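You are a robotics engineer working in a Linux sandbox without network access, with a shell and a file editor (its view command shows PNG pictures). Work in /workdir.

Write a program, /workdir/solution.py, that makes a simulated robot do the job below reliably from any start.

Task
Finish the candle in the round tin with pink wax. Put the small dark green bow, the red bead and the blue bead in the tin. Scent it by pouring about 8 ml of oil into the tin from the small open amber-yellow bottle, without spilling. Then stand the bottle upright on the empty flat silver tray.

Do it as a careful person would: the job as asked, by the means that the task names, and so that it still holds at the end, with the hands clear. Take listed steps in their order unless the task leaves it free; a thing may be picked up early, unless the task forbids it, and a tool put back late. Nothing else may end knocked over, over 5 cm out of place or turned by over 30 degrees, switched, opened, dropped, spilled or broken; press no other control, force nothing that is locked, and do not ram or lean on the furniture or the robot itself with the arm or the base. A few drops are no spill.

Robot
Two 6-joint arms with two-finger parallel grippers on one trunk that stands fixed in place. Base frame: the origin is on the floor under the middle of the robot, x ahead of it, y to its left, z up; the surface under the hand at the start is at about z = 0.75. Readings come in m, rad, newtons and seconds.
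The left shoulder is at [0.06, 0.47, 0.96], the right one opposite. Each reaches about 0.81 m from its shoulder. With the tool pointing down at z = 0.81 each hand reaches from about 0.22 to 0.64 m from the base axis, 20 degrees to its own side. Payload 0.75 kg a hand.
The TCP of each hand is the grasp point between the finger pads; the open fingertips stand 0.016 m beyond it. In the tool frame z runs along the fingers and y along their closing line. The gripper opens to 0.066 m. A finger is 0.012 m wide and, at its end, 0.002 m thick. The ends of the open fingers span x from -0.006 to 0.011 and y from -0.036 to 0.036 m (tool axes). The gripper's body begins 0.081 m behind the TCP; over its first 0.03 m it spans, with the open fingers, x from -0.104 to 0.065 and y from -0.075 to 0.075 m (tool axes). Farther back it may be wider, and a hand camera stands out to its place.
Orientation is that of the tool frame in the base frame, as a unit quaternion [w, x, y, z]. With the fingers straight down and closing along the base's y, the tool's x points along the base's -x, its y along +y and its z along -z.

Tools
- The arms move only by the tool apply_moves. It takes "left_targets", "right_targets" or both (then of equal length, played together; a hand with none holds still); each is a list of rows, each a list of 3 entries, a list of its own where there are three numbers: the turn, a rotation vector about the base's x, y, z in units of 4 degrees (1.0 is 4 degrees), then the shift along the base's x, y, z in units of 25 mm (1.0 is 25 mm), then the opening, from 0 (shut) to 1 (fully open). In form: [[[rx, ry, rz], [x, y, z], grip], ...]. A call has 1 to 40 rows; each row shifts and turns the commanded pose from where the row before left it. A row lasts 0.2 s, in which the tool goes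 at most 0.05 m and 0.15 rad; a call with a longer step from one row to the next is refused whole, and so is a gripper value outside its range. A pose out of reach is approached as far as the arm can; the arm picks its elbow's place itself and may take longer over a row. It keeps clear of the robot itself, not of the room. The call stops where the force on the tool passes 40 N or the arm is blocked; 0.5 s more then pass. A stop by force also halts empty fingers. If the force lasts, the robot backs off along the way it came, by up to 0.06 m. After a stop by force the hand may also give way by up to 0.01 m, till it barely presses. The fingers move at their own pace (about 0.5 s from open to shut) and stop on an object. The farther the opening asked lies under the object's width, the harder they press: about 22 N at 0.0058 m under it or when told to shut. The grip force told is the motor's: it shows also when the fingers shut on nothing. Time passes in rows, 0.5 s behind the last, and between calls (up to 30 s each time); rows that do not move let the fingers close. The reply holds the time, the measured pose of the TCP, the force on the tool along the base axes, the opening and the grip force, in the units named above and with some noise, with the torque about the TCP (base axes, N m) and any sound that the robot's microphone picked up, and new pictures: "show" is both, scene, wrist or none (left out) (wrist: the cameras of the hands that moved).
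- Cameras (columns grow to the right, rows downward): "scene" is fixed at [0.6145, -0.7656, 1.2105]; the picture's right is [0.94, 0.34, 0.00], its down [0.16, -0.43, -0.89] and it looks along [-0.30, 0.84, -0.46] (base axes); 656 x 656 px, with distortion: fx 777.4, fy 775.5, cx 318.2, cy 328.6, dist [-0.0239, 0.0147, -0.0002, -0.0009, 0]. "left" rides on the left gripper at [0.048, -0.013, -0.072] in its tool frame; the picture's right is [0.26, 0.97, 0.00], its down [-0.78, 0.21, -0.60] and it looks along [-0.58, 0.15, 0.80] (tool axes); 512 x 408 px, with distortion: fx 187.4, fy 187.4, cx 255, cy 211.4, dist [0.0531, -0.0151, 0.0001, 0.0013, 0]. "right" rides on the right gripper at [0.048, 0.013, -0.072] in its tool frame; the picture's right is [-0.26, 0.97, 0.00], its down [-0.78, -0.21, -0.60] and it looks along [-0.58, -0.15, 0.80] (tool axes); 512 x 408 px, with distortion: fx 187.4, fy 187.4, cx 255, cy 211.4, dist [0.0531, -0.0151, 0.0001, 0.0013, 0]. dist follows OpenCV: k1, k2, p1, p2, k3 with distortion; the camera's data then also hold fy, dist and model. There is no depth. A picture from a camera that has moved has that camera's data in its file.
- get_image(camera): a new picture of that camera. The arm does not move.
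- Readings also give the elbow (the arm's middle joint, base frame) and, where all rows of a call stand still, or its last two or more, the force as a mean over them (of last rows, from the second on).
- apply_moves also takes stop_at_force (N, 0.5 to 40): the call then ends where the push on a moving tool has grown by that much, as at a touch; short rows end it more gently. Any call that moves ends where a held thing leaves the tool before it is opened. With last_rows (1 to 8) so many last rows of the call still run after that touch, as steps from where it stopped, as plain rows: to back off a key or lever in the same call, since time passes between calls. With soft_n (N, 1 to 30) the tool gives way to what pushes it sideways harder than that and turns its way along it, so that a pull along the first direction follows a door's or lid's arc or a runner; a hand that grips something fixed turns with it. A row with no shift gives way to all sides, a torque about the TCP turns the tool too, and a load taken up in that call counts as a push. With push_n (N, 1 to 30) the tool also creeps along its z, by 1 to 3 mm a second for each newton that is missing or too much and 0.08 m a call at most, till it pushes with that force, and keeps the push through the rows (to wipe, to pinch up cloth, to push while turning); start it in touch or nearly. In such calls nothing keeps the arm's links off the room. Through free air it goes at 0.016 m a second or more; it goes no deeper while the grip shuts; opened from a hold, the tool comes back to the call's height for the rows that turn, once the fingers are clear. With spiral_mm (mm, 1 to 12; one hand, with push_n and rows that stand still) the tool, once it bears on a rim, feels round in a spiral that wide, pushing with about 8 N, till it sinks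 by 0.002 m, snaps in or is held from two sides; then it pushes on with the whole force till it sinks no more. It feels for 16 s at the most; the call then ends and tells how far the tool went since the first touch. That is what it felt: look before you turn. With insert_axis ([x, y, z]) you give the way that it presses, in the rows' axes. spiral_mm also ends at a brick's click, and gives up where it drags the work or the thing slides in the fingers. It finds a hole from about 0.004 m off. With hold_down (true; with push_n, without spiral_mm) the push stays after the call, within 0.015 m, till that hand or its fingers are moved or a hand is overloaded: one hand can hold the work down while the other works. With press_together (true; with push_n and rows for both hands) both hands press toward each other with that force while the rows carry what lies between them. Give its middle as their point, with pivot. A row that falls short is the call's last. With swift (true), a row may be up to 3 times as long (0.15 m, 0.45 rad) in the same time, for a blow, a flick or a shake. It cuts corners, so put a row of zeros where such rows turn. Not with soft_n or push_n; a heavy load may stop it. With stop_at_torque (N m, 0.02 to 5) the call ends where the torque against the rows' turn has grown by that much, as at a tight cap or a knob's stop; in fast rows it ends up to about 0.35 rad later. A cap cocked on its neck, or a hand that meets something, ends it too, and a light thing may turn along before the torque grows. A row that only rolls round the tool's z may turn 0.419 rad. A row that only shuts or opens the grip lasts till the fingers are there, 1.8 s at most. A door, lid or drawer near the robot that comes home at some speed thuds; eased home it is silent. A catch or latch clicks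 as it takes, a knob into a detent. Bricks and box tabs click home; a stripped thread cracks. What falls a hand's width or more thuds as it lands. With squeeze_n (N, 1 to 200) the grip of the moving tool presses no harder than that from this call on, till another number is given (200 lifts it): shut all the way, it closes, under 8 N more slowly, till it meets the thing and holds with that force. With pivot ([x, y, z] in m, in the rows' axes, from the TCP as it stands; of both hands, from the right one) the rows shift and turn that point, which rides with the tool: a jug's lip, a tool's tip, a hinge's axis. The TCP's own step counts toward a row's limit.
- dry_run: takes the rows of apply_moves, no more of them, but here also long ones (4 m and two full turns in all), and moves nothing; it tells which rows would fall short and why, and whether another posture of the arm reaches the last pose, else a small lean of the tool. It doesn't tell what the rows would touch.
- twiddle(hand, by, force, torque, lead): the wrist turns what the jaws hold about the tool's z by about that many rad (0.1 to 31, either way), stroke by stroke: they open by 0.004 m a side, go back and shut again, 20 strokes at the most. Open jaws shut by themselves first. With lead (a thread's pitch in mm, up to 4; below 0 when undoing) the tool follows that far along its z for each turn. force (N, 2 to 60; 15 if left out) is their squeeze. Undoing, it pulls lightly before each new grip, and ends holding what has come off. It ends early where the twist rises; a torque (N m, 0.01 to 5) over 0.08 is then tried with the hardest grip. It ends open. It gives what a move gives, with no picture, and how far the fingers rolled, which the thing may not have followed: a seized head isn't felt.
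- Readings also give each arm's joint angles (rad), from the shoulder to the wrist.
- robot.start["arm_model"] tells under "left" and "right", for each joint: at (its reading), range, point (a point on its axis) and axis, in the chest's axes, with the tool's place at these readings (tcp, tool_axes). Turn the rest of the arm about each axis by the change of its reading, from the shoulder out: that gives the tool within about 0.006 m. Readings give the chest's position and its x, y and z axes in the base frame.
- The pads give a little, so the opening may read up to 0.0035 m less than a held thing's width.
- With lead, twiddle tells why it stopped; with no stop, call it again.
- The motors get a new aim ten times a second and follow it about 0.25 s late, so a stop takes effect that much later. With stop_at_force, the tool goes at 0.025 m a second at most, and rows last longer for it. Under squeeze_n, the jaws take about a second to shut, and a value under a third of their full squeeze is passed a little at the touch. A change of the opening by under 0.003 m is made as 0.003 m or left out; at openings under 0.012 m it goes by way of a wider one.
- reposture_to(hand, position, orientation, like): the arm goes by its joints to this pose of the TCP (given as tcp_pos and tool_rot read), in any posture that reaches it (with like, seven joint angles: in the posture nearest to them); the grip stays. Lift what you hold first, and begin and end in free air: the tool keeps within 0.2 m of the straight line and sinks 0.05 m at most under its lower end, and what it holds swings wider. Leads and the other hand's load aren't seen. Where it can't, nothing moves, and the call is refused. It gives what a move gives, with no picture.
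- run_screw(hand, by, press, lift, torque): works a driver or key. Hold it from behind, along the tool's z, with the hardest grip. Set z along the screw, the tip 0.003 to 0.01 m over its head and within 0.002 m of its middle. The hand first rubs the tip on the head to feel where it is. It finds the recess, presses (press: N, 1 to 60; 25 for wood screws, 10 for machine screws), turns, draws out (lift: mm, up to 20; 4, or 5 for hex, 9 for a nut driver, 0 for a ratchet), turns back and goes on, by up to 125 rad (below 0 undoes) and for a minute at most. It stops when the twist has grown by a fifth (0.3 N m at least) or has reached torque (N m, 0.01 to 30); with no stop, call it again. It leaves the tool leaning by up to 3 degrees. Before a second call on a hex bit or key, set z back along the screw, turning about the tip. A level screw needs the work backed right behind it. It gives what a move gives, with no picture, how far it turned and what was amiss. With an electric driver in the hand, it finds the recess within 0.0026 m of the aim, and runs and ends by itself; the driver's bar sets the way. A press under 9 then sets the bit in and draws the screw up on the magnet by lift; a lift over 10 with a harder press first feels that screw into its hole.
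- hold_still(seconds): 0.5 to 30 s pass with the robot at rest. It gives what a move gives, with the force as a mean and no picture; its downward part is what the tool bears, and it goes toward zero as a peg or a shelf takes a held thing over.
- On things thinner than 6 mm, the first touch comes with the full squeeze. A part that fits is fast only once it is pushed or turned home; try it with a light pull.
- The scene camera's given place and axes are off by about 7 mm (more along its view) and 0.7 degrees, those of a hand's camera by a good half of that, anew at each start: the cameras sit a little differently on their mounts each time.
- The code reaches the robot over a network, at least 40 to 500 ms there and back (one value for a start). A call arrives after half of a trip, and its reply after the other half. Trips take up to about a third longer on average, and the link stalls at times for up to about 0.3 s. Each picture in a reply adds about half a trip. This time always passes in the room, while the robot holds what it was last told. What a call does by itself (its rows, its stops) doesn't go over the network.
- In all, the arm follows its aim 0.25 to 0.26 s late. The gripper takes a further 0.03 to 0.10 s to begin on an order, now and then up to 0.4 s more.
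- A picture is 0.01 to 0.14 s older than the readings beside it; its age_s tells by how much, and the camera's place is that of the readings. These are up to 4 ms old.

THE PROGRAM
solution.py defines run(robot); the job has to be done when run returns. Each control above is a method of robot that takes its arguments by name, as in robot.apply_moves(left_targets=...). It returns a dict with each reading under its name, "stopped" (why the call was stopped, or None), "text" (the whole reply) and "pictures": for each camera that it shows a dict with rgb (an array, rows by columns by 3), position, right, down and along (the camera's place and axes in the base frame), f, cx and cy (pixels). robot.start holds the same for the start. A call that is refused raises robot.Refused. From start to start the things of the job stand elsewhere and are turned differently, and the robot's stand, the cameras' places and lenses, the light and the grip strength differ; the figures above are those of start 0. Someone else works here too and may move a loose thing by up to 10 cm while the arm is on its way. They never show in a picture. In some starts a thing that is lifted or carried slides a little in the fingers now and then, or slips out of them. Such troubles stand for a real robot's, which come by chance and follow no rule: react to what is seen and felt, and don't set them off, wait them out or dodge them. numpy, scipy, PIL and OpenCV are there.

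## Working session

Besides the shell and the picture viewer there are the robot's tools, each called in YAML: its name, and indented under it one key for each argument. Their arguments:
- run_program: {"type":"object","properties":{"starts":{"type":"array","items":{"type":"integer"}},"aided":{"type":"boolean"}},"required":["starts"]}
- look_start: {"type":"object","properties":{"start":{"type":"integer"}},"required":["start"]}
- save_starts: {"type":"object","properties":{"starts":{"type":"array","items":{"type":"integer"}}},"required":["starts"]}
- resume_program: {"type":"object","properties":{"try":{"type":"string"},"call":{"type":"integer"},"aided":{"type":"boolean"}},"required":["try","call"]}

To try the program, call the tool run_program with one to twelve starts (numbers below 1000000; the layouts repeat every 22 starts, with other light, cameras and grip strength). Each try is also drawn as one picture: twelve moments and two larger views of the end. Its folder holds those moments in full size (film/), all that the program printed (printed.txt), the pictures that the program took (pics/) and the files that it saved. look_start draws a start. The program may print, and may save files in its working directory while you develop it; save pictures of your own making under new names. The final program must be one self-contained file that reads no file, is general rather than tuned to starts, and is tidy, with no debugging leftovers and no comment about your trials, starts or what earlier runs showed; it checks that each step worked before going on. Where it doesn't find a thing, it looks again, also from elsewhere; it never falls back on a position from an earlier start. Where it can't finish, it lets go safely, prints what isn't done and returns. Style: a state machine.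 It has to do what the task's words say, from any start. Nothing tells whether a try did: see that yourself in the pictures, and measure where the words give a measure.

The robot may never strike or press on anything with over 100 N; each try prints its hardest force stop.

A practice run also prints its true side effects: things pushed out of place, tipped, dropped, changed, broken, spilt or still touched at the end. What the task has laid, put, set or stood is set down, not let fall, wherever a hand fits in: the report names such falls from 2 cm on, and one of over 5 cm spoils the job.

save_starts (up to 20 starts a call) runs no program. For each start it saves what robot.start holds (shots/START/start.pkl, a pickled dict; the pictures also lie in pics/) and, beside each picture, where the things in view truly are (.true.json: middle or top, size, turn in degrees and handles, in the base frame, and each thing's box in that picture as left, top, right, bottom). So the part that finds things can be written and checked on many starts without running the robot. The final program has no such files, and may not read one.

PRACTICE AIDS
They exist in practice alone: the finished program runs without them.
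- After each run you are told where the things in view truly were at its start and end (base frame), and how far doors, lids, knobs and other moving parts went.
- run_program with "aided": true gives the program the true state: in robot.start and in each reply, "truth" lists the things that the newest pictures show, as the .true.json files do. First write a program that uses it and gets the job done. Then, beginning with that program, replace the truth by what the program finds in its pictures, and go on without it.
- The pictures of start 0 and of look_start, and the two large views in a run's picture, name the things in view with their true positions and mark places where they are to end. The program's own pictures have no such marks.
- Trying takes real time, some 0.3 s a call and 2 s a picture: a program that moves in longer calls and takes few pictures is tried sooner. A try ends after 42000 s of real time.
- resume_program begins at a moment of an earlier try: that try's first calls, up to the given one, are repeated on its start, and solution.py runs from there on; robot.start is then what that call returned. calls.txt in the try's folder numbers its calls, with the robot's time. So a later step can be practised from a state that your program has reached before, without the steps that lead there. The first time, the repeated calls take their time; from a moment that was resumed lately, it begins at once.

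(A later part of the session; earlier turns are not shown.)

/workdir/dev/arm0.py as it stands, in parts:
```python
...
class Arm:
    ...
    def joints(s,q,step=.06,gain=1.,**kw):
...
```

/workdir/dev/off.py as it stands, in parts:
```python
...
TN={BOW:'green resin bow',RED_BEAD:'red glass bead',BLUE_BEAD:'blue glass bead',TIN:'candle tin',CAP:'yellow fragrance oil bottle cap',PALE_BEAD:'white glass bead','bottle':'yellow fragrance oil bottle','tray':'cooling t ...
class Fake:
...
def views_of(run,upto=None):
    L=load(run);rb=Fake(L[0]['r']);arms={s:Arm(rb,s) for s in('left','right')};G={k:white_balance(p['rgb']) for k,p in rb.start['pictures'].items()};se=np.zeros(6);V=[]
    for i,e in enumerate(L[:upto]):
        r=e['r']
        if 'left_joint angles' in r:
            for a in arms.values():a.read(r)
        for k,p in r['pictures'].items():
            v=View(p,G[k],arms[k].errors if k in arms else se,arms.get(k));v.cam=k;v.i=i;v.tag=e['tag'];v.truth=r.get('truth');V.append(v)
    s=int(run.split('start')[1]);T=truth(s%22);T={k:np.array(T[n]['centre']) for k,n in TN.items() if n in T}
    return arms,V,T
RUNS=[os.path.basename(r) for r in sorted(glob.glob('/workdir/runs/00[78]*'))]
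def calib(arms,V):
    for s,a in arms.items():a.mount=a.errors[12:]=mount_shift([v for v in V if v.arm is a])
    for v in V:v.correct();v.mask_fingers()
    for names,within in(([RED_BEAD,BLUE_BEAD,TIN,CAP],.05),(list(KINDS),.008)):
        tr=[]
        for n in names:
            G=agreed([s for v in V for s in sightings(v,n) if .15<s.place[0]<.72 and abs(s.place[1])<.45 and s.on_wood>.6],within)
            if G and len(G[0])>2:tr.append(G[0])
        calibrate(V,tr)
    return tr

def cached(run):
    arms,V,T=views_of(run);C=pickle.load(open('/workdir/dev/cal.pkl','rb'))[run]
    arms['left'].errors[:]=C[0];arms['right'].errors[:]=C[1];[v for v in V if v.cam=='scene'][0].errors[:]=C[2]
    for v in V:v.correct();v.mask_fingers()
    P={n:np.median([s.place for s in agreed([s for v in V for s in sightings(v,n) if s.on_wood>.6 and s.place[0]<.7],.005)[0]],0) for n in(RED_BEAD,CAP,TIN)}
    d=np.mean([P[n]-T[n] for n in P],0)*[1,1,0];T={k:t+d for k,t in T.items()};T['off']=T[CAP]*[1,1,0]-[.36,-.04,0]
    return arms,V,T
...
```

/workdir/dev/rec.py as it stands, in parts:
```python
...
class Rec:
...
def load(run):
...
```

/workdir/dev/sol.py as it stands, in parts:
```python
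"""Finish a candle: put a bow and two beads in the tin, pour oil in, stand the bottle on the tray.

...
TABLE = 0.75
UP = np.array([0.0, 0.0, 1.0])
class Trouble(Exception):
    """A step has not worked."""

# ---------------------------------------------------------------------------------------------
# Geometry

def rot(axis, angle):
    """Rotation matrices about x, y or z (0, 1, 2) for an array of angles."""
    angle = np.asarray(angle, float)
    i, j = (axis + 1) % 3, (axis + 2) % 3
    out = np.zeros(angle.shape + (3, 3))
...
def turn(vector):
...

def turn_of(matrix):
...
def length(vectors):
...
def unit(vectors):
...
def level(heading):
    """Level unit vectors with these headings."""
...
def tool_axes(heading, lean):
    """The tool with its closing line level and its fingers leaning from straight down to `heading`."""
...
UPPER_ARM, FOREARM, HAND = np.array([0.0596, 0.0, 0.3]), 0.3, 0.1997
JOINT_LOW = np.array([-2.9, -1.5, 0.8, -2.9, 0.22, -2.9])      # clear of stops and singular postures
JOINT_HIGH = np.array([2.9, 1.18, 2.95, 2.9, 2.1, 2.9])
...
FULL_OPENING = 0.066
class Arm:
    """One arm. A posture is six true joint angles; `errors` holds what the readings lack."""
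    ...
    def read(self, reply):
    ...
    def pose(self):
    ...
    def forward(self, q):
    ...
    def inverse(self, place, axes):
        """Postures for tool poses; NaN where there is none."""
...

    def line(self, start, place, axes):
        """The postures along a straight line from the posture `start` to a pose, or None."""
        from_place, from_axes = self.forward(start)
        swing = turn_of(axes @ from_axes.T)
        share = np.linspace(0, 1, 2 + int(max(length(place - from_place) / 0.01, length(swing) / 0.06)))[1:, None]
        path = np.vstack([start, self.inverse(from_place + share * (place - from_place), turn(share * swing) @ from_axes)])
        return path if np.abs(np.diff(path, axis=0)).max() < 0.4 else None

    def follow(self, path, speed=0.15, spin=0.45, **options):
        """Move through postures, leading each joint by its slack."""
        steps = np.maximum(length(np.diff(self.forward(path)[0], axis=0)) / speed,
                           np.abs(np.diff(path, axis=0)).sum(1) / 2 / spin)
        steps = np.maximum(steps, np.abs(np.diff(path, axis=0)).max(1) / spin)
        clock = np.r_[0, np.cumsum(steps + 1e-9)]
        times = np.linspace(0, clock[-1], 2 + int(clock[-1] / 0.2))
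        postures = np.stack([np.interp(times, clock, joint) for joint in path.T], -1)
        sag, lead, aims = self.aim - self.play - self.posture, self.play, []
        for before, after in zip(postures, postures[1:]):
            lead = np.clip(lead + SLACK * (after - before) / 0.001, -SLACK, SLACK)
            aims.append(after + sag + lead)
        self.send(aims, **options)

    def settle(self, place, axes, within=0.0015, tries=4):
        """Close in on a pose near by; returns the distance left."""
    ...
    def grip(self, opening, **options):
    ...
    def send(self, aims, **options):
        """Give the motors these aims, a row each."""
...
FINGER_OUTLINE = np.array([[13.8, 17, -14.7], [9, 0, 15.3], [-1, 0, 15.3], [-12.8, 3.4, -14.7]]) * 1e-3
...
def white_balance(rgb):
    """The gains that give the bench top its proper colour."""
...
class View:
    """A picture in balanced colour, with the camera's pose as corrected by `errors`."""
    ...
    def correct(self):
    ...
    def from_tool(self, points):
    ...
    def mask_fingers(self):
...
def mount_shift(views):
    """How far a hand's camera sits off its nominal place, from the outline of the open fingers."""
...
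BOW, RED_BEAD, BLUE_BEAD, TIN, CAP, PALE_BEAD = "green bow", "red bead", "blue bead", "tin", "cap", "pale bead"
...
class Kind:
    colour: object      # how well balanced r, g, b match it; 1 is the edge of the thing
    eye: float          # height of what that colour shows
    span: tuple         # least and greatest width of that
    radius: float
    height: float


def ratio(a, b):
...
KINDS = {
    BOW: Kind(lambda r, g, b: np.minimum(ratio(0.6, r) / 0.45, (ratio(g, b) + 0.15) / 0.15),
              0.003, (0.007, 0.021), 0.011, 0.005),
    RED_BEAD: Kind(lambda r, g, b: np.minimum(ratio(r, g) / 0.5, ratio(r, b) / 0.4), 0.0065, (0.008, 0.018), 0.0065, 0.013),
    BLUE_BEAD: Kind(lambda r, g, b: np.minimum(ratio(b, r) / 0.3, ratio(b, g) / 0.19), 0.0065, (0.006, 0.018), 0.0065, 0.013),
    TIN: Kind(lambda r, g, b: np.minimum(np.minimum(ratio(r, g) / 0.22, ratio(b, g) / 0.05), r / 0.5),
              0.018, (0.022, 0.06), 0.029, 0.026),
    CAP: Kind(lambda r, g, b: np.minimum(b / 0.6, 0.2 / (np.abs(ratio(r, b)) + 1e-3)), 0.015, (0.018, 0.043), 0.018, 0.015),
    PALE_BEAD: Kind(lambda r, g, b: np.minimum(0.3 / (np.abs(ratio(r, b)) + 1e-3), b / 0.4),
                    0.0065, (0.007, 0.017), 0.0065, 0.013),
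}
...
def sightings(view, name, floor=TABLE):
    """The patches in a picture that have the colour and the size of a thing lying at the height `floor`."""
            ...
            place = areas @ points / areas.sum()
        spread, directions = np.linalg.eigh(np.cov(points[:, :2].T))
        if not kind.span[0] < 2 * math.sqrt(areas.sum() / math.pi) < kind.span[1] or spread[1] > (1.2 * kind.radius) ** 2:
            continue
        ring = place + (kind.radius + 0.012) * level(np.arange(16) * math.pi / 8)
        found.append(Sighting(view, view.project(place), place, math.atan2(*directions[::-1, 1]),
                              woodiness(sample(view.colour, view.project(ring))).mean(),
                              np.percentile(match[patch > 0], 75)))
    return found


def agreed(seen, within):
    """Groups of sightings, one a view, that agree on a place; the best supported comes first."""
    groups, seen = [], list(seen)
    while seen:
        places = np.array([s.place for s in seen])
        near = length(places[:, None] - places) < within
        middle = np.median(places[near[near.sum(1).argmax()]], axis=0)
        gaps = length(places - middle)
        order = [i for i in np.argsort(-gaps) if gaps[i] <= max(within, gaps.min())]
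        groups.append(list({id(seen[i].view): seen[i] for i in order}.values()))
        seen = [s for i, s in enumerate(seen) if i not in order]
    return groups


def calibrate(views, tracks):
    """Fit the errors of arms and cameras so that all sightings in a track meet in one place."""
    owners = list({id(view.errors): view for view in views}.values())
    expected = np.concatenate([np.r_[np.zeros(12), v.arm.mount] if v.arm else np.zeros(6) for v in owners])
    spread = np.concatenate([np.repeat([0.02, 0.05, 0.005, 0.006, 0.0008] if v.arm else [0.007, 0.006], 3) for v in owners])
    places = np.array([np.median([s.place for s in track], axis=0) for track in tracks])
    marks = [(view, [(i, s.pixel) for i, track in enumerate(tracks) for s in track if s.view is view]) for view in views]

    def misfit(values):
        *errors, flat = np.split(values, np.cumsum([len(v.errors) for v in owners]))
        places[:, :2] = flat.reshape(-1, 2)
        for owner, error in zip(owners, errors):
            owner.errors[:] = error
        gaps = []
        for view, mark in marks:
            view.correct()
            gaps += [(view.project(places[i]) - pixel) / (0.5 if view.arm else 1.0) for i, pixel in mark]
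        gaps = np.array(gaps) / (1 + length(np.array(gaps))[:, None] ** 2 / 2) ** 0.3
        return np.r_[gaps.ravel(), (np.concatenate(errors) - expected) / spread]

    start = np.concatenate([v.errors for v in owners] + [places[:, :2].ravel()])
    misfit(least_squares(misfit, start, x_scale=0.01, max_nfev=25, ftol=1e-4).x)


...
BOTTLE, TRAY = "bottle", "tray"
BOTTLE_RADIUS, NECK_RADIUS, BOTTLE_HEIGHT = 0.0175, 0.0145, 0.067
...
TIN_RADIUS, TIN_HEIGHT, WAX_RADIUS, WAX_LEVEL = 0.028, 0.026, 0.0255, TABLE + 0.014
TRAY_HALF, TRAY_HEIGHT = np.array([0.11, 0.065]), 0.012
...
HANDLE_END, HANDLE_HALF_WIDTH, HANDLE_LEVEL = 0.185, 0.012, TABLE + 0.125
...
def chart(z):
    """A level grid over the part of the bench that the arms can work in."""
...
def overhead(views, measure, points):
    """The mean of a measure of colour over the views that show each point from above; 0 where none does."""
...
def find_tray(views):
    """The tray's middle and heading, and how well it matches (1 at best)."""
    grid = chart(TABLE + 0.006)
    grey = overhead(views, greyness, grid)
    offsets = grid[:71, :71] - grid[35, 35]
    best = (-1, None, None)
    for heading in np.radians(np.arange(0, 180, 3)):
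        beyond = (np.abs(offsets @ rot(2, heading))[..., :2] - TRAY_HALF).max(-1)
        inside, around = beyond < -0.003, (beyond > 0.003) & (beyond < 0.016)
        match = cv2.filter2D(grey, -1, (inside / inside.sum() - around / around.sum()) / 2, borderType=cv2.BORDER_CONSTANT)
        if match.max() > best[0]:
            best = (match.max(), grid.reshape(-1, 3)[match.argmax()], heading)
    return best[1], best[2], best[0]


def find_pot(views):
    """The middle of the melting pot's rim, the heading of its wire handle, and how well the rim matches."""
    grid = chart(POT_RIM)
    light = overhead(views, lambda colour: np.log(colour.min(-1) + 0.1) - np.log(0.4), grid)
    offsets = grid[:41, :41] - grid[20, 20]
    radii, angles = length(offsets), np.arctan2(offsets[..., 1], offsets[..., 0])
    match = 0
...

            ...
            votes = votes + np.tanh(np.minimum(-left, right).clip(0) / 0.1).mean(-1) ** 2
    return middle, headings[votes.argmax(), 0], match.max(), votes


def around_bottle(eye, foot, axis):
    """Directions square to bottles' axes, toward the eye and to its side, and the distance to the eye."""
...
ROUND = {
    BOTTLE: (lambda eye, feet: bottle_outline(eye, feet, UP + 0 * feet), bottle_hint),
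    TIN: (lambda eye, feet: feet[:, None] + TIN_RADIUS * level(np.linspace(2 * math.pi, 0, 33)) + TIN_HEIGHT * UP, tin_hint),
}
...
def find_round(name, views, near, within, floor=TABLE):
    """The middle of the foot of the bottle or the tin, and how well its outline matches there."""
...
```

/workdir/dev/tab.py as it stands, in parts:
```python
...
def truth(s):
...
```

```bash
cd /workdir; python3 - <<'E'
s=open('src/f_large.py').read()
s=s.replace("match.max(), votes","match.max()")
open('src/f_large.py','w').write(s)
s=open('src/d_blobs.py').read()
s=s.replace('''    return found


''','''    return found


def agreed(seen, within):
    """Groups of sightings, one a view, that agree on a place; the best supported comes first."""
    groups, seen = [], list(seen)
    while seen:
        places = np.array([s.place for s in seen])
        near = length(places[:, None] - places) < within
        middle = np.median(places[near[near.sum(1).argmax()]], axis=0)
        gaps = length(places - middle)
        order = [i for i in np.argsort(-gaps) if gaps[i] <= max(within, gaps.min())]
        groups.append(list({id(seen[i].view): seen[i] for i in order}.values()))
        seen = [s for i, s in enumerate(seen) if i not in order]
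    return groups


def find_small(name, views, near, within, floor=TABLE):
    """The nearest camera's sighting of a small thing, or None."""
    seen = [s for view in views for s in sightings(view, name, floor)
            if s.strength > KINDS[name].sure and length((s.place - near)[:2]) < within]
    if not seen:
        return None
    group = max(agreed(seen, 0.008), key=lambda group: sum((s.strength - 1) * (1 + s.on_wood) for s in group))
    return min(group, key=lambda s: length(s.place - s.view.place))


''')
s=s.replace("    height: float\n","    height: float\n    sure: float = 1.4   # the match from which a patch is taken for it\n")
s=s.replace("0.029, 0.026)","0.029, 0.026, 1.2)").replace("0.018, 0.015),","0.018, 0.015, 1.2),").replace("(0.007, 0.017), 0.0065, 0.013)","(0.007, 0.017), 0.0065, 0.013, 1.15)")
open('src/d_blobs.py','w').write(s)
s=open('src/e_calib.py').read()
s=s[s.index('def calibrate'):].replace('def calibrate(views, tracks)','def adjust(views, tracks)')
s='''# ---------------------------------------------------------------------------------------------
# Calibration of arms and cameras against each other

BENCH_MIDDLE, BENCH_REACH = np.array([0.42, -0.03, TABLE]), 0.45


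'''+s.rstrip()+'''


def calibrate(arms, views):
    """Find the errors of arms and cameras from many views of the bench."""
    for arm in arms:
        arm.mount = arm.errors[12:] = mount_shift([view for view in views if view.arm is arm])
    for view in views:
        view.correct()
        view.mask_fingers()
    for names, within in (((RED_BEAD, BLUE_BEAD, TIN, CAP), 0.05), (KINDS, 0.008)):
        groups = [agreed([s for view in views for s in sightings(view, name)
                          if length(s.place - BENCH_MIDDLE) < BENCH_REACH and s.on_wood > 0.6], within) for name in names]
        tracks = [group[0] for group in groups if group and len(group[0]) > 2]
        if len(tracks) < 2:
            raise Trouble("too little is seen to calibrate the cameras")
        adjust(views, tracks)


'''
open('src/e_calib.py','w').write(s)
s=open('dev/off.py').read()
a=s.index('def calib(');b=s.index('def cached')
s=s[:a]+"def calib(arms,V):calibrate(list(arms.values()),V)\n"+s[b:]
open('dev/off.py','w').write(s)
E
cat > src/g_room.py <<'E'
# ---------------------------------------------------------------------------------------------
# What stands where, and ways past it

BENCH, POT = "bench", "pot"
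MARGIN = 0.02       # the gap kept where there is room for it


def lattice(xs, ys, zs):
    return np.array([(x, y, z) for x in xs for y in ys for z in zs]) * 1e-3


# Points on the hand in the tool frame: finger rail, camera, motor housing; and on one finger.
HAND_SHELL = np.vstack(
    [lattice((-32, 0, 32), range(-75, 76, 25), (-81, -110)), lattice((40, 66), (-35, 0, 35), (-66, -100))]
    + [lattice([x], (-27, 0, 27), [z]) for x, z in ((-60, -85), (-84, -95), (-108, -105), (-128, -125), (-110, -150), (-60, -150))])
FINGER_SHELL = np.vstack([lattice(xs, (0, thick), [z]) for z, xs, thick in (
    (16, (-1, 9), 2), (8, (-4, 11), 6), (0, (-7, 12), 9), (-15, (-14, 14), 18), (-30, (-20, 17), 26),
    (-45, (-27, 20), 30), (-60, (-32, 22), 32))])
LINK_RADIUS = 0.04


def hand_shell(opening):
    finger = FINGER_SHELL + [0, opening / 2, 0]
    return np.vstack([HAND_SHELL, finger, finger * [1, -1, 1]])


def solid(place, top, radius=0.0, half=(0, 0), heading=0.0, bottom=0.0, hollow=False):
    """An upright prism whose plan is a rectangle grown by `radius`; if hollow, only its wall."""
    return (*place[:2], heading, *half, radius, bottom, top, hollow)


class Room:
    """The places of the things' feet and their headings, and the checks of postures against them."""

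    def __init__(self):
        self.places, self.headings = {}, {}

    def solids(self, but):
        known = {name: place for name, place in self.places.items() if name not in but}
        found = [solid((0, 0), 0.85, half=(0.19, 1))]       # the robot's own stand
        if BENCH not in but:
            found.append(solid((0, 0), TABLE, half=(2, 2)))
        for name, place in known.items():
            if name == TIN:
                found.append(solid(place, TABLE + TIN_HEIGHT, TIN_RADIUS - 0.001, hollow=True))
            elif name == BOTTLE:
                found.append(solid(place, place[2] + BOTTLE_HEIGHT, BOTTLE_RADIUS))
            elif name == TRAY:
                found.append(solid(place, TABLE + TRAY_HEIGHT, half=TRAY_HALF, heading=self.headings[TRAY]))
            elif name == POT:       # with its hot plate, its handle, and the clutter behind and beside it
                heading = self.headings[POT]
                found += [solid(place, TABLE + 0.15, 0.105),
                          solid(place + level(heading) * HANDLE_END / 2, HANDLE_LEVEL + 0.01, 0.018,
                                (HANDLE_END / 2 - 0.018, 0), heading, HANDLE_LEVEL - 0.008),
                          solid(place + [0.48, 0, 0], TABLE + 0.1, half=(0.5, 1)),
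                          solid(place + [0, 0.4, 0], TABLE + 0.04, half=(0.08, 0.26))]
            else:
                found.append(solid(place, place[2] + KINDS[name].height, KINDS[name].radius))
        return np.array(found, np.float32).T

    def gaps(self, arm, postures, shell, but=()):
        """The gap between the arm and each solid, for each posture; `shell` is the hand with its load."""
        elbow, wrist, axes = arm.links(postures)
        tcp = wrist + HAND * axes[..., 2]
        links = [wrist + share * (end - wrist) for end, shares in ((tcp, (0.15, 0.3)), (elbow, np.arange(0, 1, 0.12))) for share in shares]
        points = np.concatenate([tcp[:, None] + shell @ np.swapaxes(axes, 1, 2), np.stack(links, 1)], 1)
        px, py, pz = np.moveaxis(points, -1, 0).astype(np.float32)[..., None]
        x, y, heading, half_x, half_y, radius, bottom, top, hollow = self.solids(but)
        along = np.abs((px - x) * np.cos(heading) + (py - y) * np.sin(heading)) - half_x
        aside = np.abs((py - y) * np.cos(heading) - (px - x) * np.sin(heading)) - half_y
        flat = np.hypot(along.clip(0), aside.clip(0)) + np.maximum(along, aside).clip(None, 0) - radius
        flat, high = np.where(hollow > 0, np.abs(flat), flat), np.maximum(pz - top, bottom - pz)
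        gaps = np.hypot(flat.clip(0), high.clip(0)) + np.maximum(flat, high).clip(None, 0)
        gaps[:, len(shell):] -= LINK_RADIUS
        return gaps.min(1)

    def rate(self, arm, places, axes, shell, but=()):
        """How roomy and easy each row of tool poses is: 1 at best, -inf where it can't be done."""
        postures = arm.inverse(places, axes)
        possible = np.flatnonzero(np.abs(np.diff(postures, axis=1)).max((1, 2)) < 0.7)
        scores = np.full(len(places), -np.inf)
        for part in np.array_split(possible, 1 + len(possible) // 50) if len(possible) else ():
            q = postures[part]
            gap = self.gaps(arm, q.reshape(-1, 6), shell, but).reshape(len(part), -1).min(1)
            strain = ((1 - np.minimum(q - JOINT_LOW, JOINT_HIGH - q) / 0.3).clip(0) ** 2).sum(-1).max(-1)
            scores[part] = np.where(gap > 0.001, np.sqrt(gap.clip(0, MARGIN) / MARGIN) - 0.5 * strain, -np.inf)
        return scores

    def route(self, arm, goal, shell, rise, upright=None):
        """Postures from the arm's own to `goal`, with detours up to `rise` high; `upright` is a tool axis to keep so."""
        ends = np.array([arm.posture, goal])
        wanted = np.minimum(self.gaps(arm, ends, shell).min(0) - 0.003, MARGIN)
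        places, axes = arm.forward(ends)
        swing = turn_of(axes[1] @ axes[0].T)
        random = np.random.default_rng(0)
        for wide in np.linspace(0, 1, 1500) ** 0.7:
            shares = np.sort(random.uniform(-0.2, 1.2, random.integers(1, 3) if wide else 0).clip(0, 1))
            stops = [arm.inverse(places[0] + share * (places[1] - places[0]) + random.normal(0, 0.15 * wide, 3) * [1, 1, 0]
                                 + rise * min(1, 4 * wide) * random.uniform(0.3, 1) * UP,
                                 rot(2, random.normal(0, wide)) @ turn(share * swing) @ axes[0]) for share in shares]
            if np.isnan(stops).any():
                continue
            stops = [ends[0], *stops, goal]
            path = np.vstack([arm.way(a, b) for a, b in zip(stops, stops[1:])])
            if upright is not None and (arm.forward(path)[1] @ upright)[:, 2].min() < math.cos(0.5):
                continue
            if (self.gaps(arm, path, shell) >= wanted).all():
                return path
        raise Trouble(f"there is no free way for the {arm.side} arm")


E
python3 - <<'E'
s=open('/workdir/src/b_arm.py').read()
a=s.index('    def line(');b=s.index('    def follow(')
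s=s[:a]+'''    def way(self, start, goal):
        """Postures between two: with the tool on a straight line where it can be, else with the joints."""
        places, axes = self.forward(np.array([start, goal]))
        swing = turn_of(axes[1] @ axes[0].T)
        share = np.linspace(0, 1, 3 + int(max(length(places[1] - places[0]) / 0.01, np.abs(goal - start).max() / 0.06)))[1:-1, None]
        between = self.inverse(places[0] + share * (places[1] - places[0]), turn(share * swing) @ axes[0])
        path = np.vstack([start, between, goal])
        return path if np.abs(np.diff(path, axis=0)).max() < 0.25 else np.linspace(start, goal, len(path))

    def posture_at(self, place, axes):
        posture = self.inverse(place, axes)
        if np.isnan(posture).any():
            raise Trouble(f"the {self.side} arm does not reach there")
        return posture

    def slide(self, place, axes, speed=0.06):
        """Move straight to a pose near by."""
        self.follow(self.way(self.posture, self.posture_at(place, axes)), speed)

'''+s[b:]
open('/workdir/src/b_arm.py','w').write(s)
E
cat > src/h_oil.py <<'E'
# ---------------------------------------------------------------------------------------------
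# The bottle in the hand

BORE, NECK_BORE, BOTTLE_FLOOR = 0.0163, 0.0132, 0.0015
ML_PER_METRE = math.pi * BORE ** 2 * 1e6
BOTTLE_LEAN, BOTTLE_GRIP = math.radians(55), 0.039     # that lean lets the hand's camera see it from the side


@dataclass
class Hold:
    """The foot and the axis of the bottle in the tool frame."""
    foot: np.ndarray
    axis: np.ndarray

    def shell(self):
        aside = unit(np.cross(self.axis, [0, 1, 0]))
        ring = BOTTLE_RADIUS * level(np.arange(8) * math.pi / 4)[:, :2] @ [aside, np.cross(self.axis, aside)]
        return np.vstack([hand_shell(2 * BOTTLE_RADIUS)] + [self.foot + h * self.axis + ring for h in np.linspace(0, BOTTLE_HEIGHT, 4)])

    def standing(self, headings):
        """Tool axes that have the bottle upright, and the TCP's place from its foot."""
        axes = tool_axes(headings, math.acos(-self.axis[2]))
        return axes, -axes @ self.foot

    def lip(self, axes):
        """Where oil leaves the tilted bottle, from the TCP, and the level direction that it goes in."""
        axis = axes @ self.axis
        downhill = unit(axis[..., 2:] * axis - UP)
        return axes @ self.foot + BOTTLE_HEIGHT * axis + NECK_RADIUS * downhill, unit(axis * [1, 1, 0])

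    def roll_for(self, tilt):
        """The roll about the tool's z that tilts the upright bottle so far."""
        square = self.axis[2] ** 2
        return math.acos(np.clip((math.cos(tilt) - square) / (1 - square), -1, 1))


PLAIN_HOLD = Hold(tool_axes(0, BOTTLE_LEAN).T @ (-BOTTLE_GRIP * UP), tool_axes(0, BOTTLE_LEAN).T @ UP)


def tilt_keeping(volume):
    """The tilt at which the bottle holds just this much."""
    heights, across = np.meshgrid(np.arange(BOTTLE_FLOOR, BOTTLE_HEIGHT, 2e-4), np.arange(-BORE, BORE, 2e-4))
    cells = 2 * np.sqrt((np.interp(heights, [0.048, 0.053], [BORE, NECK_BORE]) ** 2 - across ** 2).clip(0)) * 2e-4 ** 2 * 1e6
    tilts = np.radians(np.arange(110, 20, -1.0))
    kept = [cells[(heights - BOTTLE_HEIGHT) * math.cos(t) + (across + NECK_BORE) * math.sin(t) < 0].sum() for t in tilts]
    return np.interp(volume, kept, tilts)


def oil_volume(view, foot, axis):
    """How much the upright bottle holds, from the dark band that the oil makes, and how clear its top edge is."""
    toward, aside, _ = around_bottle(view.place, foot[None], axis[None])
    angles = np.linspace(-1.1, 1.1, 23)[:, None]
    heights = np.arange(0.003, 0.036, 1e-4)
    arcs = foot + heights[:, None, None] * axis + BORE * (np.cos(angles) * toward + np.sin(angles) * aside)
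    edge = np.tanh(-view.across(np.log(view.colour[..., 1] + 0.05), arcs, 1.0) / 0.3).mean(-1)
    return (heights[edge.argmax()] - BOTTLE_FLOOR) * ML_PER_METRE, edge.max()


E
cat > src/i_job.py <<'E'
# ---------------------------------------------------------------------------------------------
# The job

TRINKETS = (BOW, RED_BEAD, BLUE_BEAD)
DOSE, DOSE_SLACK = 8.0, 0.4
MOST_TROUBLES = 12

# Poses for looking over the bench from above everything on it: x, y, heading and lean in degrees.
LOOKOUTS = {
    "right": ((0.45, -0.3, -30, 0), (0.45, -0.15, -30, 0), (0.35, -0.05, -30, 30), (0.3, -0.05, 30, 0),
              (0.45, -0.15, 30, 0), (0.3, -0.2, 30, 30), (0.4, -0.3, 60, 30), (0.4, -0.2, 110, 20)),
    "left": ((0.48, 0.25, 30, 0), (0.45, 0.15, 30, 0), (0.45, 0.15, -30, 0), (0.5, 0.1, -30, 30), (0.3, 0.1, 0, 0),
             (0.3, -0.1, -60, 30), (0.3, 0.05, -90, 45), (0.35, 0.05, -120, 0)),
}
LOOKOUT_LEVEL = TABLE + 0.205

HEADINGS = np.radians(np.arange(-180, 180, 15))
TRINKET_LEANS = np.radians([0, 10, 20, 30, 40])
TRINKET_OPENING = 0.038
NIP = np.array([0.004, 0, 0.011])       # where in the tool frame a trinket is held
CARRY_LEVEL = 0.04                      # how high things are carried: just over the tin


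def combine(*values):
    """All combinations of the values, as one array for each."""
    indices = np.indices([len(v) for v in values]).reshape(len(values), -1)
    return [np.asarray(v)[i] for v, i in zip(values, indices)]


def nipping(foot, axes):
    """The TCP's place with the fingertips on the level of `foot` and the nip over it."""
    depth = -(axes @ FINGER_OUTLINE[1:3].T)[..., 2, :].min(-1)
    return foot - (axes @ NIP) * [1, 1, 0] + depth[..., None] * UP


def stack_poses(places, axes, offsets):
    """Rows of poses: each pose moved by each of the offsets."""
    return np.stack([places + offset for offset in offsets], 1), np.stack([axes] * len(offsets), 1)


@dataclass
class Plan:
    score: float
    arm: Arm
    place: np.ndarray   # of the TCP
    axes: np.ndarray
    way: int = 0        # of the roll that pours

    def __bool__(self):
        return bool(self.score > -np.inf)


class Job:
    """The state machine: each state is a method that returns the next."""

    def __init__(self, robot):
        self.robot, self.room = robot, Room()
        self.arms = [Arm(robot, "right"), Arm(robot, "left")]
        self.gains = {camera: white_balance(picture["rgb"]) for camera, picture in robot.start["pictures"].items()}
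        self.scene_errors, self.calibrated = np.zeros(6), False
        self.bare = None                # places on the bench with nothing around them
        self.arm = self.arms[0]         # the one at work
        self.target = self.held = self.hold = None
        self.in_tin, self.poured, self.on_tray = set(), 0.0, False
        self.troubles = 0

    def run(self):
        state = self.survey
        while state:
            try:
                note("==", state.__name__, self.target, self.arm.side)
                state = state()
            except (Trouble, self.robot.Refused) as trouble:
                print(f"{state.__name__}: {trouble}")
                note("TROUBLE", trouble)
                self.troubles += 1
                state = None if state == self.give_up else self.recover if self.troubles < MOST_TROUBLES else self.give_up
        for step in self.undone():
            print("not done:", step)

    def undone(self):
        return ([f"put the {name} in the tin" for name in TRINKETS if name not in self.in_tin]
                + [f"pour {DOSE:.0f} ml of oil ({self.poured:.1f} ml are in)"] * self.needs_oil
                + ["stand the bottle on the tray"] * (not self.on_tray))

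    @property
    def needs_oil(self):
        return bool(self.poured < DOSE - DOSE_SLACK)

    # ----- Looking

    def look(self, arm=None):
        camera = arm.side if arm else "scene"
        picture = self.robot.get_image(camera=camera)["pictures"][camera]
        return View(picture, self.gains[camera], arm.errors if arm else self.scene_errors, arm)

    def locate(self, name, views, within=0.125, tolerance=0.0):
        """Look for a thing near its last place, or anywhere if it has none; take a change over `tolerance`."""
        known = self.room.places.get(name)
        near, within = (BENCH_MIDDLE, BENCH_REACH) if known is None else (known, within)
        heading = 0.0
        if name == TRAY:
            place, heading, match = find_tray(views)
            found = match > 0.5
        elif name in ROUND:
            place, match = find_round(name, views, near, within)
            found = match > 0.42
        else:
            seen = find_small(name, views, near, within)
            found = seen is not None
            if found:
                place, heading, match = seen.place, seen.heading, seen.strength
        if found:
            place = np.r_[place[:2], TABLE]
            note("  see", name, place * 1e3, "moved", (place - near)[:2] * 1e3 if known is not None else "", round(match, 2), len(views))
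            if known is None or length(place - known) > tolerance:
                self.room.places[name], self.room.headings[name] = place, heading
        else:
            note("  NOT SEEN", name)
        return found

    def find(self, name, views):
        """Locate a thing in the first view or else the others; returns how far it has moved."""
        before = self.room.places[name]
        if not any(self.locate(name, [view]) for view in views):
            raise Trouble(f"the {name} is not seen")
        return length(self.room.places[name] - before)

    def views_from_here(self):
        yield self.look(self.arm)
        yield self.look()

    def watch(self):
        """Notice from the scene camera whether anything has been moved."""
        view = self.look()
        for name in (BOTTLE, TIN, *TRINKETS):
            if name != self.held and name not in self.in_tin:
                self.locate(name, [view], tolerance=0.012)

    # ----- Moving

    def shell(self):
        if self.held == BOTTLE:
            return self.hold.shell()
        return hand_shell(max(self.arm.opening, self.arm.width))

    def travel(self, place, axes):
        arm, upright = self.arm, self.hold.axis if self.held == BOTTLE else None
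        path = self.room.route(arm, arm.posture_at(place, axes), self.shell(), 0.02 if self.held else 0.2, upright)
        arm.follow(path, 0.1 if self.held else 0.15)
        note("  travel", len(path), (arm.pose[0] - place) * 1e3, arm.posture)

    def park(self):
        place = np.array([0.3, -0.45 * self.arm.mirror, 1.0])
        if length(self.arm.pose[0] - place) > 0.03:
            self.travel(place, tool_axes(0, 0))

    def use(self, arm):
        if arm is not self.arm:
            self.park()
            self.arm = arm

    def reach(self, place, axes, within=0.0015):
        """Move straight to a pose near by and close in on it."""
        self.arm.slide(place, axes)
        left = self.arm.settle(place, axes, within)
        note("  reach", (self.arm.pose[0] - place) * 1e3)
        if left > 0.008:
            raise Trouble(f"the {self.arm.side} hand does not get to its place")

    def check_hold(self):
        least, most = (0.028, 0.038) if self.held == BOTTLE else (0.003, 0.022)
        if not least < self.arm.width < most:
            name, self.held = self.held, None
            raise Trouble(f"the {name} is not in the hand")

    # ----- Planning

    def best(self, arm, places, axes, shell, but, liking=0.0):
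        """The best of rows of poses, as a plan for the first pose of that row."""
        change = np.nan_to_num(np.abs(arm.inverse(places[:, 0], axes[:, 0]) - arm.posture).max(-1))
        scores = self.room.rate(arm, places, axes, shell, but) + liking - 0.04 * change
        return Plan(scores.max(), arm, places[scores.argmax(), 0], axes[scores.argmax(), 0])

    def plan_take(self, arm, name, foot):
        if name == BOTTLE:
            axes, offsets = PLAIN_HOLD.standing(HEADINGS)
            poses = stack_poses(foot + offsets, axes, [CARRY_LEVEL * UP, 0, -0.035 * axes[..., 2], -0.07 * axes[..., 2]])
            plan = self.best(arm, *poses, hand_shell(FULL_OPENING), (name,))
            plan.place = plan.place - CARRY_LEVEL * UP
            return plan
        headings, leans = combine(HEADINGS, TRINKET_LEANS)
        axes = tool_axes(headings, leans)
        liking = -0.4 * leans ** 2 - 0.3 * (name == BOW) * np.sin(headings - self.room.headings[name]) ** 2
        poses = stack_poses(nipping(foot, axes), axes, [0, 0.03 * UP, 0.06 * UP])
        return self.best(arm, *poses, hand_shell(TRINKET_OPENING), (name, BENCH), liking)

    def plan_set(self, arm, name, feet, liking=0.0, but=()):
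        """A plan to set a held thing down with its foot on one of `feet`."""
        liking = liking + np.zeros(len(feet))
        if name == BOTTLE:
            headings, index = combine(HEADINGS, np.arange(len(feet)))
            axes, offsets = (self.hold if self.held else PLAIN_HOLD).standing(headings)
            poses = stack_poses(feet[index] + offsets, axes, [0, CARRY_LEVEL * UP, -0.06 * axes[..., 2]])
            shell = np.vstack([hand_shell(FULL_OPENING), (self.hold if self.held else PLAIN_HOLD).shell()])
            return self.best(arm, *poses, shell, (name, BENCH, *but), liking[index])
        headings, leans, index = combine(HEADINGS[::2], TRINKET_LEANS, np.arange(len(feet)))
        axes = tool_axes(headings, leans)
        poses = stack_poses(nipping(feet[index], axes), axes, [0, CARRY_LEVEL * UP])
        body = NIP + KINDS[name].radius * level(np.arange(8) * math.pi / 4)
        shell = np.vstack([hand_shell(0.02), body + [0, 0, 0.004]])
        return self.best(arm, *poses, shell, (name, BENCH, *but), liking[index] - 0.4 * leans ** 2)

    def plan_drop(self, arm, name):
        """A plan to put a trinket on the wax, away from those that lie there."""
        spots = self.room.places[TIN] + 0.009 * level(np.arange(8) * math.pi / 4)
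        spots[:, 2] = WAX_LEVEL + 0.005
        others = [length((spots - self.room.places[other])[:, :2]) - KINDS[other].radius for other in self.in_tin]
        room = np.min(others + [np.full(len(spots), 0.02)], axis=0)
        return self.plan_set(arm, name, spots, room / 0.02 - 1, tuple(self.in_tin))

    def plan_stand(self, arm):
        """A plan to stand the bottle on the tray, well inside its rim."""
        x, y = combine(np.linspace(-1, 1, 7), np.linspace(-1, 1, 3))
        feet = self.room.places[TRAY] + np.c_[np.c_[x, y] * (TRAY_HALF - 0.04), 0 * x] @ rot(2, self.room.headings[TRAY]).T
        return self.plan_set(arm, BOTTLE, feet, -0.15 * (x ** 2 + y ** 2), (TRAY,))

    def pouring_place(self, hold, axes, way, tilt):
        """The TCP's place that has the lip over the tin when the tool is rolled from `axes` to that tilt."""
        lip, onward = hold.lip(axes @ rot(2, way * hold.roll_for(tilt)))
        level_part = (self.room.places[TIN] - 0.004 * onward - lip) * [1, 1, 0]
        return level_part + (TABLE + TIN_HEIGHT + 0.011 - (axes @ hold.foot)[..., 2:]) * UP

    def plan_pour(self, arm):
        hold, plans = self.hold if self.held else PLAIN_HOLD, []
        axes = hold.standing(HEADINGS)[0]
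        for way in (1, -1):
            places = self.pouring_place(hold, axes, way, math.radians(85))
            rolled = axes[:, None] @ rot(2, way * np.linspace(0, hold.roll_for(math.radians(100)), 6))
            plans.append(self.best(arm, np.stack([places] * 6, 1), rolled, hold.shell(), (BOTTLE, *TRINKETS)))
            plans[-1].way = way
        return max(plans, key=lambda plan: plan.score)

    def onward_plans(self, arm):
        """Plans for what is still to be done with the target, in order."""
        if self.target != BOTTLE:
            return [self.plan_drop(arm, self.target)]
        return [self.plan_pour(arm)] * self.needs_oil + [self.plan_stand(arm)]

    # ----- States

    def survey(self):
        """Look over the whole bench with all cameras."""
        views = []
        self.use(self.arms[0])
        for arm in self.arms[::-1]:
            self.use(arm)
            for x, y, heading, lean in LOOKOUTS[arm.side]:
                self.travel(np.array([x, y, LOOKOUT_LEVEL]), tool_axes(math.radians(heading), math.radians(lean)))
                views.append(self.look(arm))
        self.park()
        views.append(self.look())
        if not self.calibrated:
            calibrate(self.arms, views)
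            self.calibrated = True
            note("  errors", *[a.errors * 1e3 for a in self.arms])
        self.room.places = {}
        self.room.places[POT], self.room.headings[POT], match = find_pot(views)
        note("  pot", self.room.places[POT], np.degrees(self.room.headings[POT]), match)
        missing = [name for name in (TIN, BOTTLE, TRAY, *TRINKETS, CAP, PALE_BEAD) if not self.locate(name, views)]
        missing = [name for name in missing if name not in (CAP, PALE_BEAD, *self.in_tin)] + [POT] * bool(match < 0.5)
        if missing:
            raise Trouble("not seen: " + ", ".join(missing))
        grid = chart(TABLE)
        wood = cv2.blur(overhead(views, woodiness, grid), (21, 21))
        self.bare = grid[::8, ::8][wood[::8, ::8] > 0.7]
        return self.choose

    def choose(self):
        """Decide what to take next, and with which arm."""
        waiting = [name for name in TRINKETS if name not in self.in_tin] + [BOTTLE] * (self.needs_oil or not self.on_tray)
        if not waiting:
            return self.inspect
        self.target = waiting[0]
        self.watch()

        def worth(arm):
            scores = [plan.score for plan in [self.plan_take(arm, self.target, self.room.places[self.target]), *self.onward_plans(arm)]]
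            note("  worth", arm.side, np.array(scores))
            return scores[0] + sum(max(score, -1 - 2 / (i + 1)) for i, score in enumerate(scores[1:]))

        self.use(max(self.arms, key=worth))
        return self.approach

    def approach(self):
        """Bring the open hand near the target and look whether it is still there."""
        arm, name = self.arm, self.target
        for _ in range(4):
            plan = self.plan_take(arm, name, self.room.places[name])
            if not plan:
                raise Trouble(f"the {name} is out of reach")
            arm.opening = FULL_OPENING if name == BOTTLE else TRINKET_OPENING
            self.travel(plan.place + (-0.07 * plan.axes[:, 2] if name == BOTTLE else 0.06 * UP), plan.axes)
            if self.find(name, self.views_from_here()) < 0.012:
                self.axes = plan.axes
                return self.grasp if name == BOTTLE else self.nip
        raise Trouble(f"the {name} does not stay in place")

    def nip(self):
        """Pick a trinket off the bench."""
        arm, name, axes = self.arm, self.target, self.axes
        for height in (0.02, 0.007):
            self.reach(nipping(self.room.places[name], axes) + height * UP, axes)
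            if self.find(name, [self.look(arm)]) > 0.008:
                arm.slide(arm.pose[0] + 0.04 * UP, axes)
                return self.approach
        place = nipping(self.room.places[name], axes)
        arm.settle(place + 0.007 * UP, axes)
        arm.slide(place - 0.004 * UP, axes, 0.03)
        note("  down", (arm.pose[0] - place) * 1e3)
        arm.grip(0, squeeze_n=14)
        note("  closed", arm.width)
        self.held = name
        self.check_hold()
        del self.room.places[name]
        arm.slide(place + CARRY_LEVEL * UP, axes)
        note("  lifted", arm.width)
        self.check_hold()
        return self.drop

    def drop(self):
        """Carry the trinket to the tin and put it on the wax."""
        arm, name = self.arm, self.held
        for _ in range(4):
            plan, tin = self.plan_drop(arm, name), self.room.places[TIN]
            if not plan:
                return self.hand_over
            self.travel(plan.place + 0.025 * UP, plan.axes)
            self.check_hold()
            if self.find(TIN, self.views_from_here()) < 0.008:
                break
        else:
            raise Trouble("the tin does not stay in place")
        place = plan.place + self.room.places[TIN] - tin
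        arm.settle(place + 0.025 * UP, plan.axes)
        self.reach(place, plan.axes)
        self.check_hold()
        self.release(arm.width + 0.008)
        arm.slide(place + 0.04 * UP, plan.axes)
        arm.grip(TRINKET_OPENING)
        view = self.look(arm)
        self.in_tin.add(name)
        self.room.places[name] = place + plan.axes @ NIP
        for other in self.in_tin:
            seen = find_small(other, [view], self.room.places[TIN], WAX_RADIUS, WAX_LEVEL)
            note("  in tin", other, seen and ((seen.place - self.room.places[TIN]) * 1e3, seen.strength))
            if seen:
                self.room.places[other] = np.r_[seen.place[:2], WAX_LEVEL]
        return self.choose

    def release(self, opening):
        self.held = None
        self.arm.grip(opening)

    def grasp(self):
        """Take the bottle by its sides and lift it."""
        arm, axes = self.arm, self.axes
        offset = -axes @ PLAIN_HOLD.foot
        for back in (0.035, 0.0):
            self.reach(self.room.places[BOTTLE] + offset - back * axes[:, 2], axes)
            view = self.look(arm)
            if self.find(BOTTLE, [view]) > 0.008:
                arm.slide(arm.pose[0] - 0.05 * axes[:, 2], axes)
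                return self.approach
            note("  oil standing", oil_volume(view, self.room.places[BOTTLE], UP))
        foot = self.room.places[BOTTLE]
        arm.settle(foot + offset, axes)
        arm.grip(0, squeeze_n=15)
        note("  closed", arm.width)
        self.held = BOTTLE
        self.check_hold()
        del self.room.places[BOTTLE]
        self.on_tray = False
        place, axes = arm.pose
        self.hold = Hold((foot - place) @ axes * [1, 0, 1], unit(axes[2] * [1, 0, 1]))
        self.measure()
        arm.slide(place + (CARRY_LEVEL - 0.003) * UP, self.axes)
        self.check_hold()
        return self.pour if self.needs_oil else self.stand

    def measure(self):
        view = self.look(self.arm)
        volume, clear = oil_volume(view, view.from_tool(self.hold.foot), view.tool[1] @ self.hold.axis)
        note("  oil", round(volume, 2), round(clear, 2), "hold", self.hold.foot * 1e3, self.hold.axis)
        return volume

    def pour(self):
        """Pour in draughts, standing the bottle up after each to see what is left."""
        arm = self.arm
        plan = self.plan_pour(arm)
        if not plan:
            return self.hand_over
        self.travel(plan.place, plan.axes)
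        self.find(TIN, self.views_from_here())
        full = left = self.measure() + self.poured
        tilt = 0
        for _ in range(10):
            if not self.needs_oil:
                return self.stand
            tilt = max(tilt + math.radians(1.2), tilt_keeping(left - 0.6 * (DOSE - self.poured)))
            self.reach(self.pouring_place(self.hold, plan.axes, plan.way, tilt), plan.axes, 0.002)
            upright = arm.posture
            arm.follow(np.linspace(upright, upright + [0, 0, 0, 0, 0, plan.way * self.hold.roll_for(tilt)], 5))
            reached = math.acos((arm.pose[1] @ self.hold.axis)[2])
            arm.send([arm.aim] * 8)
            self.look(arm)
            arm.follow(np.linspace(arm.posture, upright, 5))
            self.check_hold()
            before, left = left, self.measure()
            self.poured = full - left
            note("  POUR", np.degrees([tilt, reached]), round(before, 2), round(left, 2), round(self.poured, 2))
        raise Trouble("the oil does not run")

    def stand(self):
        """Stand the bottle on the tray."""
        plan = self.plan_stand(self.arm)
        if not plan:
            return self.hand_over
        self.set_down(plan)
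        self.on_tray = True
        return self.choose

    def hand_over(self):
        """Set the load down where the other arm can take it."""
        name, other = self.held, self.arms[self.arm is self.arms[0]]
        spots = self.bare[np.argsort(np.maximum(*(length(self.bare - arm.shoulder) for arm in self.arms)))[:30]]
        taking = np.array([self.plan_take(other, name, spot).score for spot in spots])
        plan = self.plan_set(self.arm, name, spots, taking)
        if not plan:
            raise Trouble(f"there is no place to hand the {name} over")
        self.set_down(plan)
        return self.choose

    def set_down(self, plan):
        arm, name = self.arm, self.held
        self.travel(plan.place + (CARRY_LEVEL - 0.003) * UP, plan.axes)
        self.check_hold()
        self.look(arm)
        self.reach(plan.place + 0.008 * UP, plan.axes, 0.003)
        arm.slide(plan.place - 0.004 * UP, plan.axes, 0.03)
        note("  down", (arm.pose[0] - plan.place) * 1e3)
        place, axes = arm.pose
        self.room.places[name] = np.r_[(place + axes @ (self.hold.foot if name == BOTTLE else NIP))[:2], TABLE]
        self.release(FULL_OPENING if name == BOTTLE else TRINKET_OPENING)
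        arm.slide(plan.place + (-0.06 * plan.axes[:, 2] if name == BOTTLE else 0.05 * UP), plan.axes)
        self.find(name, self.views_from_here())

    def inspect(self):
        self.park()
        self.look()

    def recover(self):
        if self.held:
            return self.give_up
        self.arm.grip(FULL_OPENING if self.target == BOTTLE else TRINKET_OPENING)
        return self.give_up

    def give_up(self):
        return None


def run(robot):
    Job(robot).run()
E
cat > solution.py <<'E'
import sys
sys.path.insert(0,'/workdir/dev')
import sol, numpy as np, time
from rec import Rec
np.set_printoptions(precision=2,suppress=True,linewidth=200)
def run(robot):
    robot=Rec(robot);f=open('out.txt','w',buffering=1);t0=time.process_time()
    def note(*a):
        if a[0]=='==':robot.tag=a[1]+':'+str(a[2])
        print(*a,*(['call',robot.n,'cpu %.0f'%(time.process_time()-t0)] if a[0]=='==' else []),file=f)
    sol.note=note
    sol.run(robot)
E
sh dev/mk.sh; cat > dev/t7.py <<'E'
from off import *
import sol
np.set_printoptions(precision=2)
sol.note=lambda *a:None
st=pickle.load(open('shots/0/start.pkl','rb'))
for s in range(22):
    T=truth(s);J=Job(Fake(st));R=J.room
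    for k,n in TN.items():
        if n in T:R.places[k]=np.r_[T[n]['centre'][:2],.75];R.headings[k]=np.radians(T[n]['yaw']+(90 if k=='tray' else 0))
    R.places[POT]=R.places[CAP]+[.347,.114,0];R.headings[POT]=np.radians(173);o='';t=time.time()
    for n in(*TRINKETS,BOTTLE):
        J.target=n;o+=' |'+n[:3]
        for a in J.arms:o+=' '+a.side[0]+','.join('%.1f'%p.score if p else '-' for p in[J.plan_take(a,n,R.places[n]),*J.onward_plans(a)])
    print(s,o,'%.1fs'%(time.time()-t))
for a in J.arms:
    for x,y,h,l in LOOKOUTS[a.side]:print(a.inverse(np.array([x,y,LOOKOUT_LEVEL]),tool_axes(*np.radians([h,l])))[[2,4]],end='')
E
python3 dev/t7.py
```

```text
0  |gre r0.8,0.5 l-,- |red r1.0,0.5 l0.8,- |blu r1.0,0.5 l-,- |bot r0.9,0.6,0.5 l0.9,-,0.9 0.3s
1  |gre r1.0,0.5 l-,-0.1 |red r0.9,0.5 l0.8,-0.1 |blu r1.0,0.5 l-,-0.1 |bot r0.9,0.6,-0.0 l0.9,0.4,0.9 0.3s
2  |gre r1.0,0.3 l-,- |red r1.0,0.3 l-,- |blu r1.0,0.3 l-,- |bot r0.9,0.6,0.4 l0.9,-,0.9 0.2s
3  |gre r0.9,0.5 l-,0.3 |red r1.0,0.5 l0.9,0.3 |blu r0.9,0.5 l-,0.3 |bot r0.1,0.6,0.4 l-,0.6,0.9 0.3s
4  |gre r1.0,0.3 l0.3,-0.4 |red r1.0,0.3 l0.4,-0.4 |blu r1.0,0.3 l-,-0.4 |bot r-0.2,0.6,0.7 l-,-0.2,0.8 0.2s
5  |gre r0.9,0.4 l-,- |red r0.9,0.4 l0.1,- |blu r1.0,0.4 l-,- |bot r-0.1,0.6,0.6 l-,-,0.9 0.2s
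6  |gre r0.8,0.5 l-,0.3 |red r0.9,0.5 l-,0.3 |blu r0.8,0.5 l0.4,0.3 |bot r0.9,0.6,- l0.8,0.6,0.9 0.3s
7  |gre r1.0,0.3 l0.9,-0.7 |red r1.0,0.3 l-,-0.7 |blu r0.9,0.3 l0.9,-0.7 |bot r-,0.6,- l0.9,-0.0,0.9 0.2s
8  |gre r1.0,0.5 l-,- |red r1.0,0.5 l-,- |blu r0.9,0.5 l-,- |bot r0.9,0.6,0.4 l-,-,1.0 0.2s
9  |gre r1.0,0.5 l0.0,- |red r1.0,0.5 l-,- |blu r0.9,0.5 l-,- |bot r0.9,0.6,0.8 l0.9,-,0.9 0.3s
10  |gre r0.8,0.5 l0.3,0.4 |red r0.9,0.5 l0.7,0.4 |blu r1.0,0.5 l-,0.4 |bot r0.8,0.6,- l1.0,0.6,0.9 0.3s
11  |gre r1.0,0.0 l0.8,-0.0 |red r0.9,0.0 l0.8,-0.0 |blu r1.0,0.0 l-,-0.0 |bot r-0.0,0.5,- l1.0,0.4,0.9 0.2s
12  |gre r0.9,0.5 l-,- |red r1.0,0.5 l0.4,- |blu r1.0,0.5 l-,- |bot r0.3,0.6,-0.1 l-,-,0.9 0.2s
13  |gre r1.0,0.5 l-,- |red r1.0,0.5 l-,- |blu r1.0,0.5 l-,- |bot r0.3,0.6,0.1 l-,-,0.9 0.3s
14  |gre r0.9,0.5 l-,- |red r1.0,0.5 l0.3,- |blu r1.0,0.5 l-,- |bot r0.6,0.6,0.5 l0.8,-,0.9 0.3s
15  |gre r0.7,0.5 l-,- |red r1.0,0.5 l0.7,- |blu r0.8,0.5 l-,- |bot r-,0.6,0.9 l0.9,-0.4,0.9 0.3s
16  |gre r1.0,0.5 l-0.6,0.0 |red r1.0,0.5 l-,0.0 |blu r0.8,0.5 l-,0.0 |bot r0.7,0.6,0.7 l0.7,0.6,0.9 0.3s
17  |gre r1.0,0.5 l-,- |red r1.0,0.5 l-,- |blu r1.0,0.5 l-,- |bot r0.9,0.6,0.8 l-,-,1.0 0.2s
18  |gre r1.0,0.5 l-,- |red r0.9,0.5 l-,- |blu r1.0,0.5 l-0.2,- |bot r0.9,0.6,- l0.9,-,0.9 0.2s
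19  |gre r1.0,0.5 l-,- |red r1.0,0.5 l-,- |blu r1.0,0.5 l-,- |bot r0.9,0.6,- l0.8,-,0.9 0.2s
20  |gre r0.8,0.4 l-,-0.1 |red r1.0,0.4 l-,-0.1 |blu r0.9,0.4 l-,-0.1 |bot r0.6,0.6,- l0.9,0.3,0.9 0.2s
21  |gre r0.9,0.5 l-,-0.7 |red r0.9,0.5 l0.9,-0.7 |blu r1.0,0.5 l-,-0.7 |bot r0.6,0.6,0.7 l0.5,-0.2,0.9 0.2s
[1.57 1.3 ][1.13 1.47][1.15 1.49][1.26 1.41][1.13 1.47][2.24 0.64][2.12 0.78][1.63 1.22][1.32 1.39][1.13 1.47][1.13 1.47][1.36 0.81][1.5  1.33][1.09 0.91][1.93 0.61][1.09 1.48]
```

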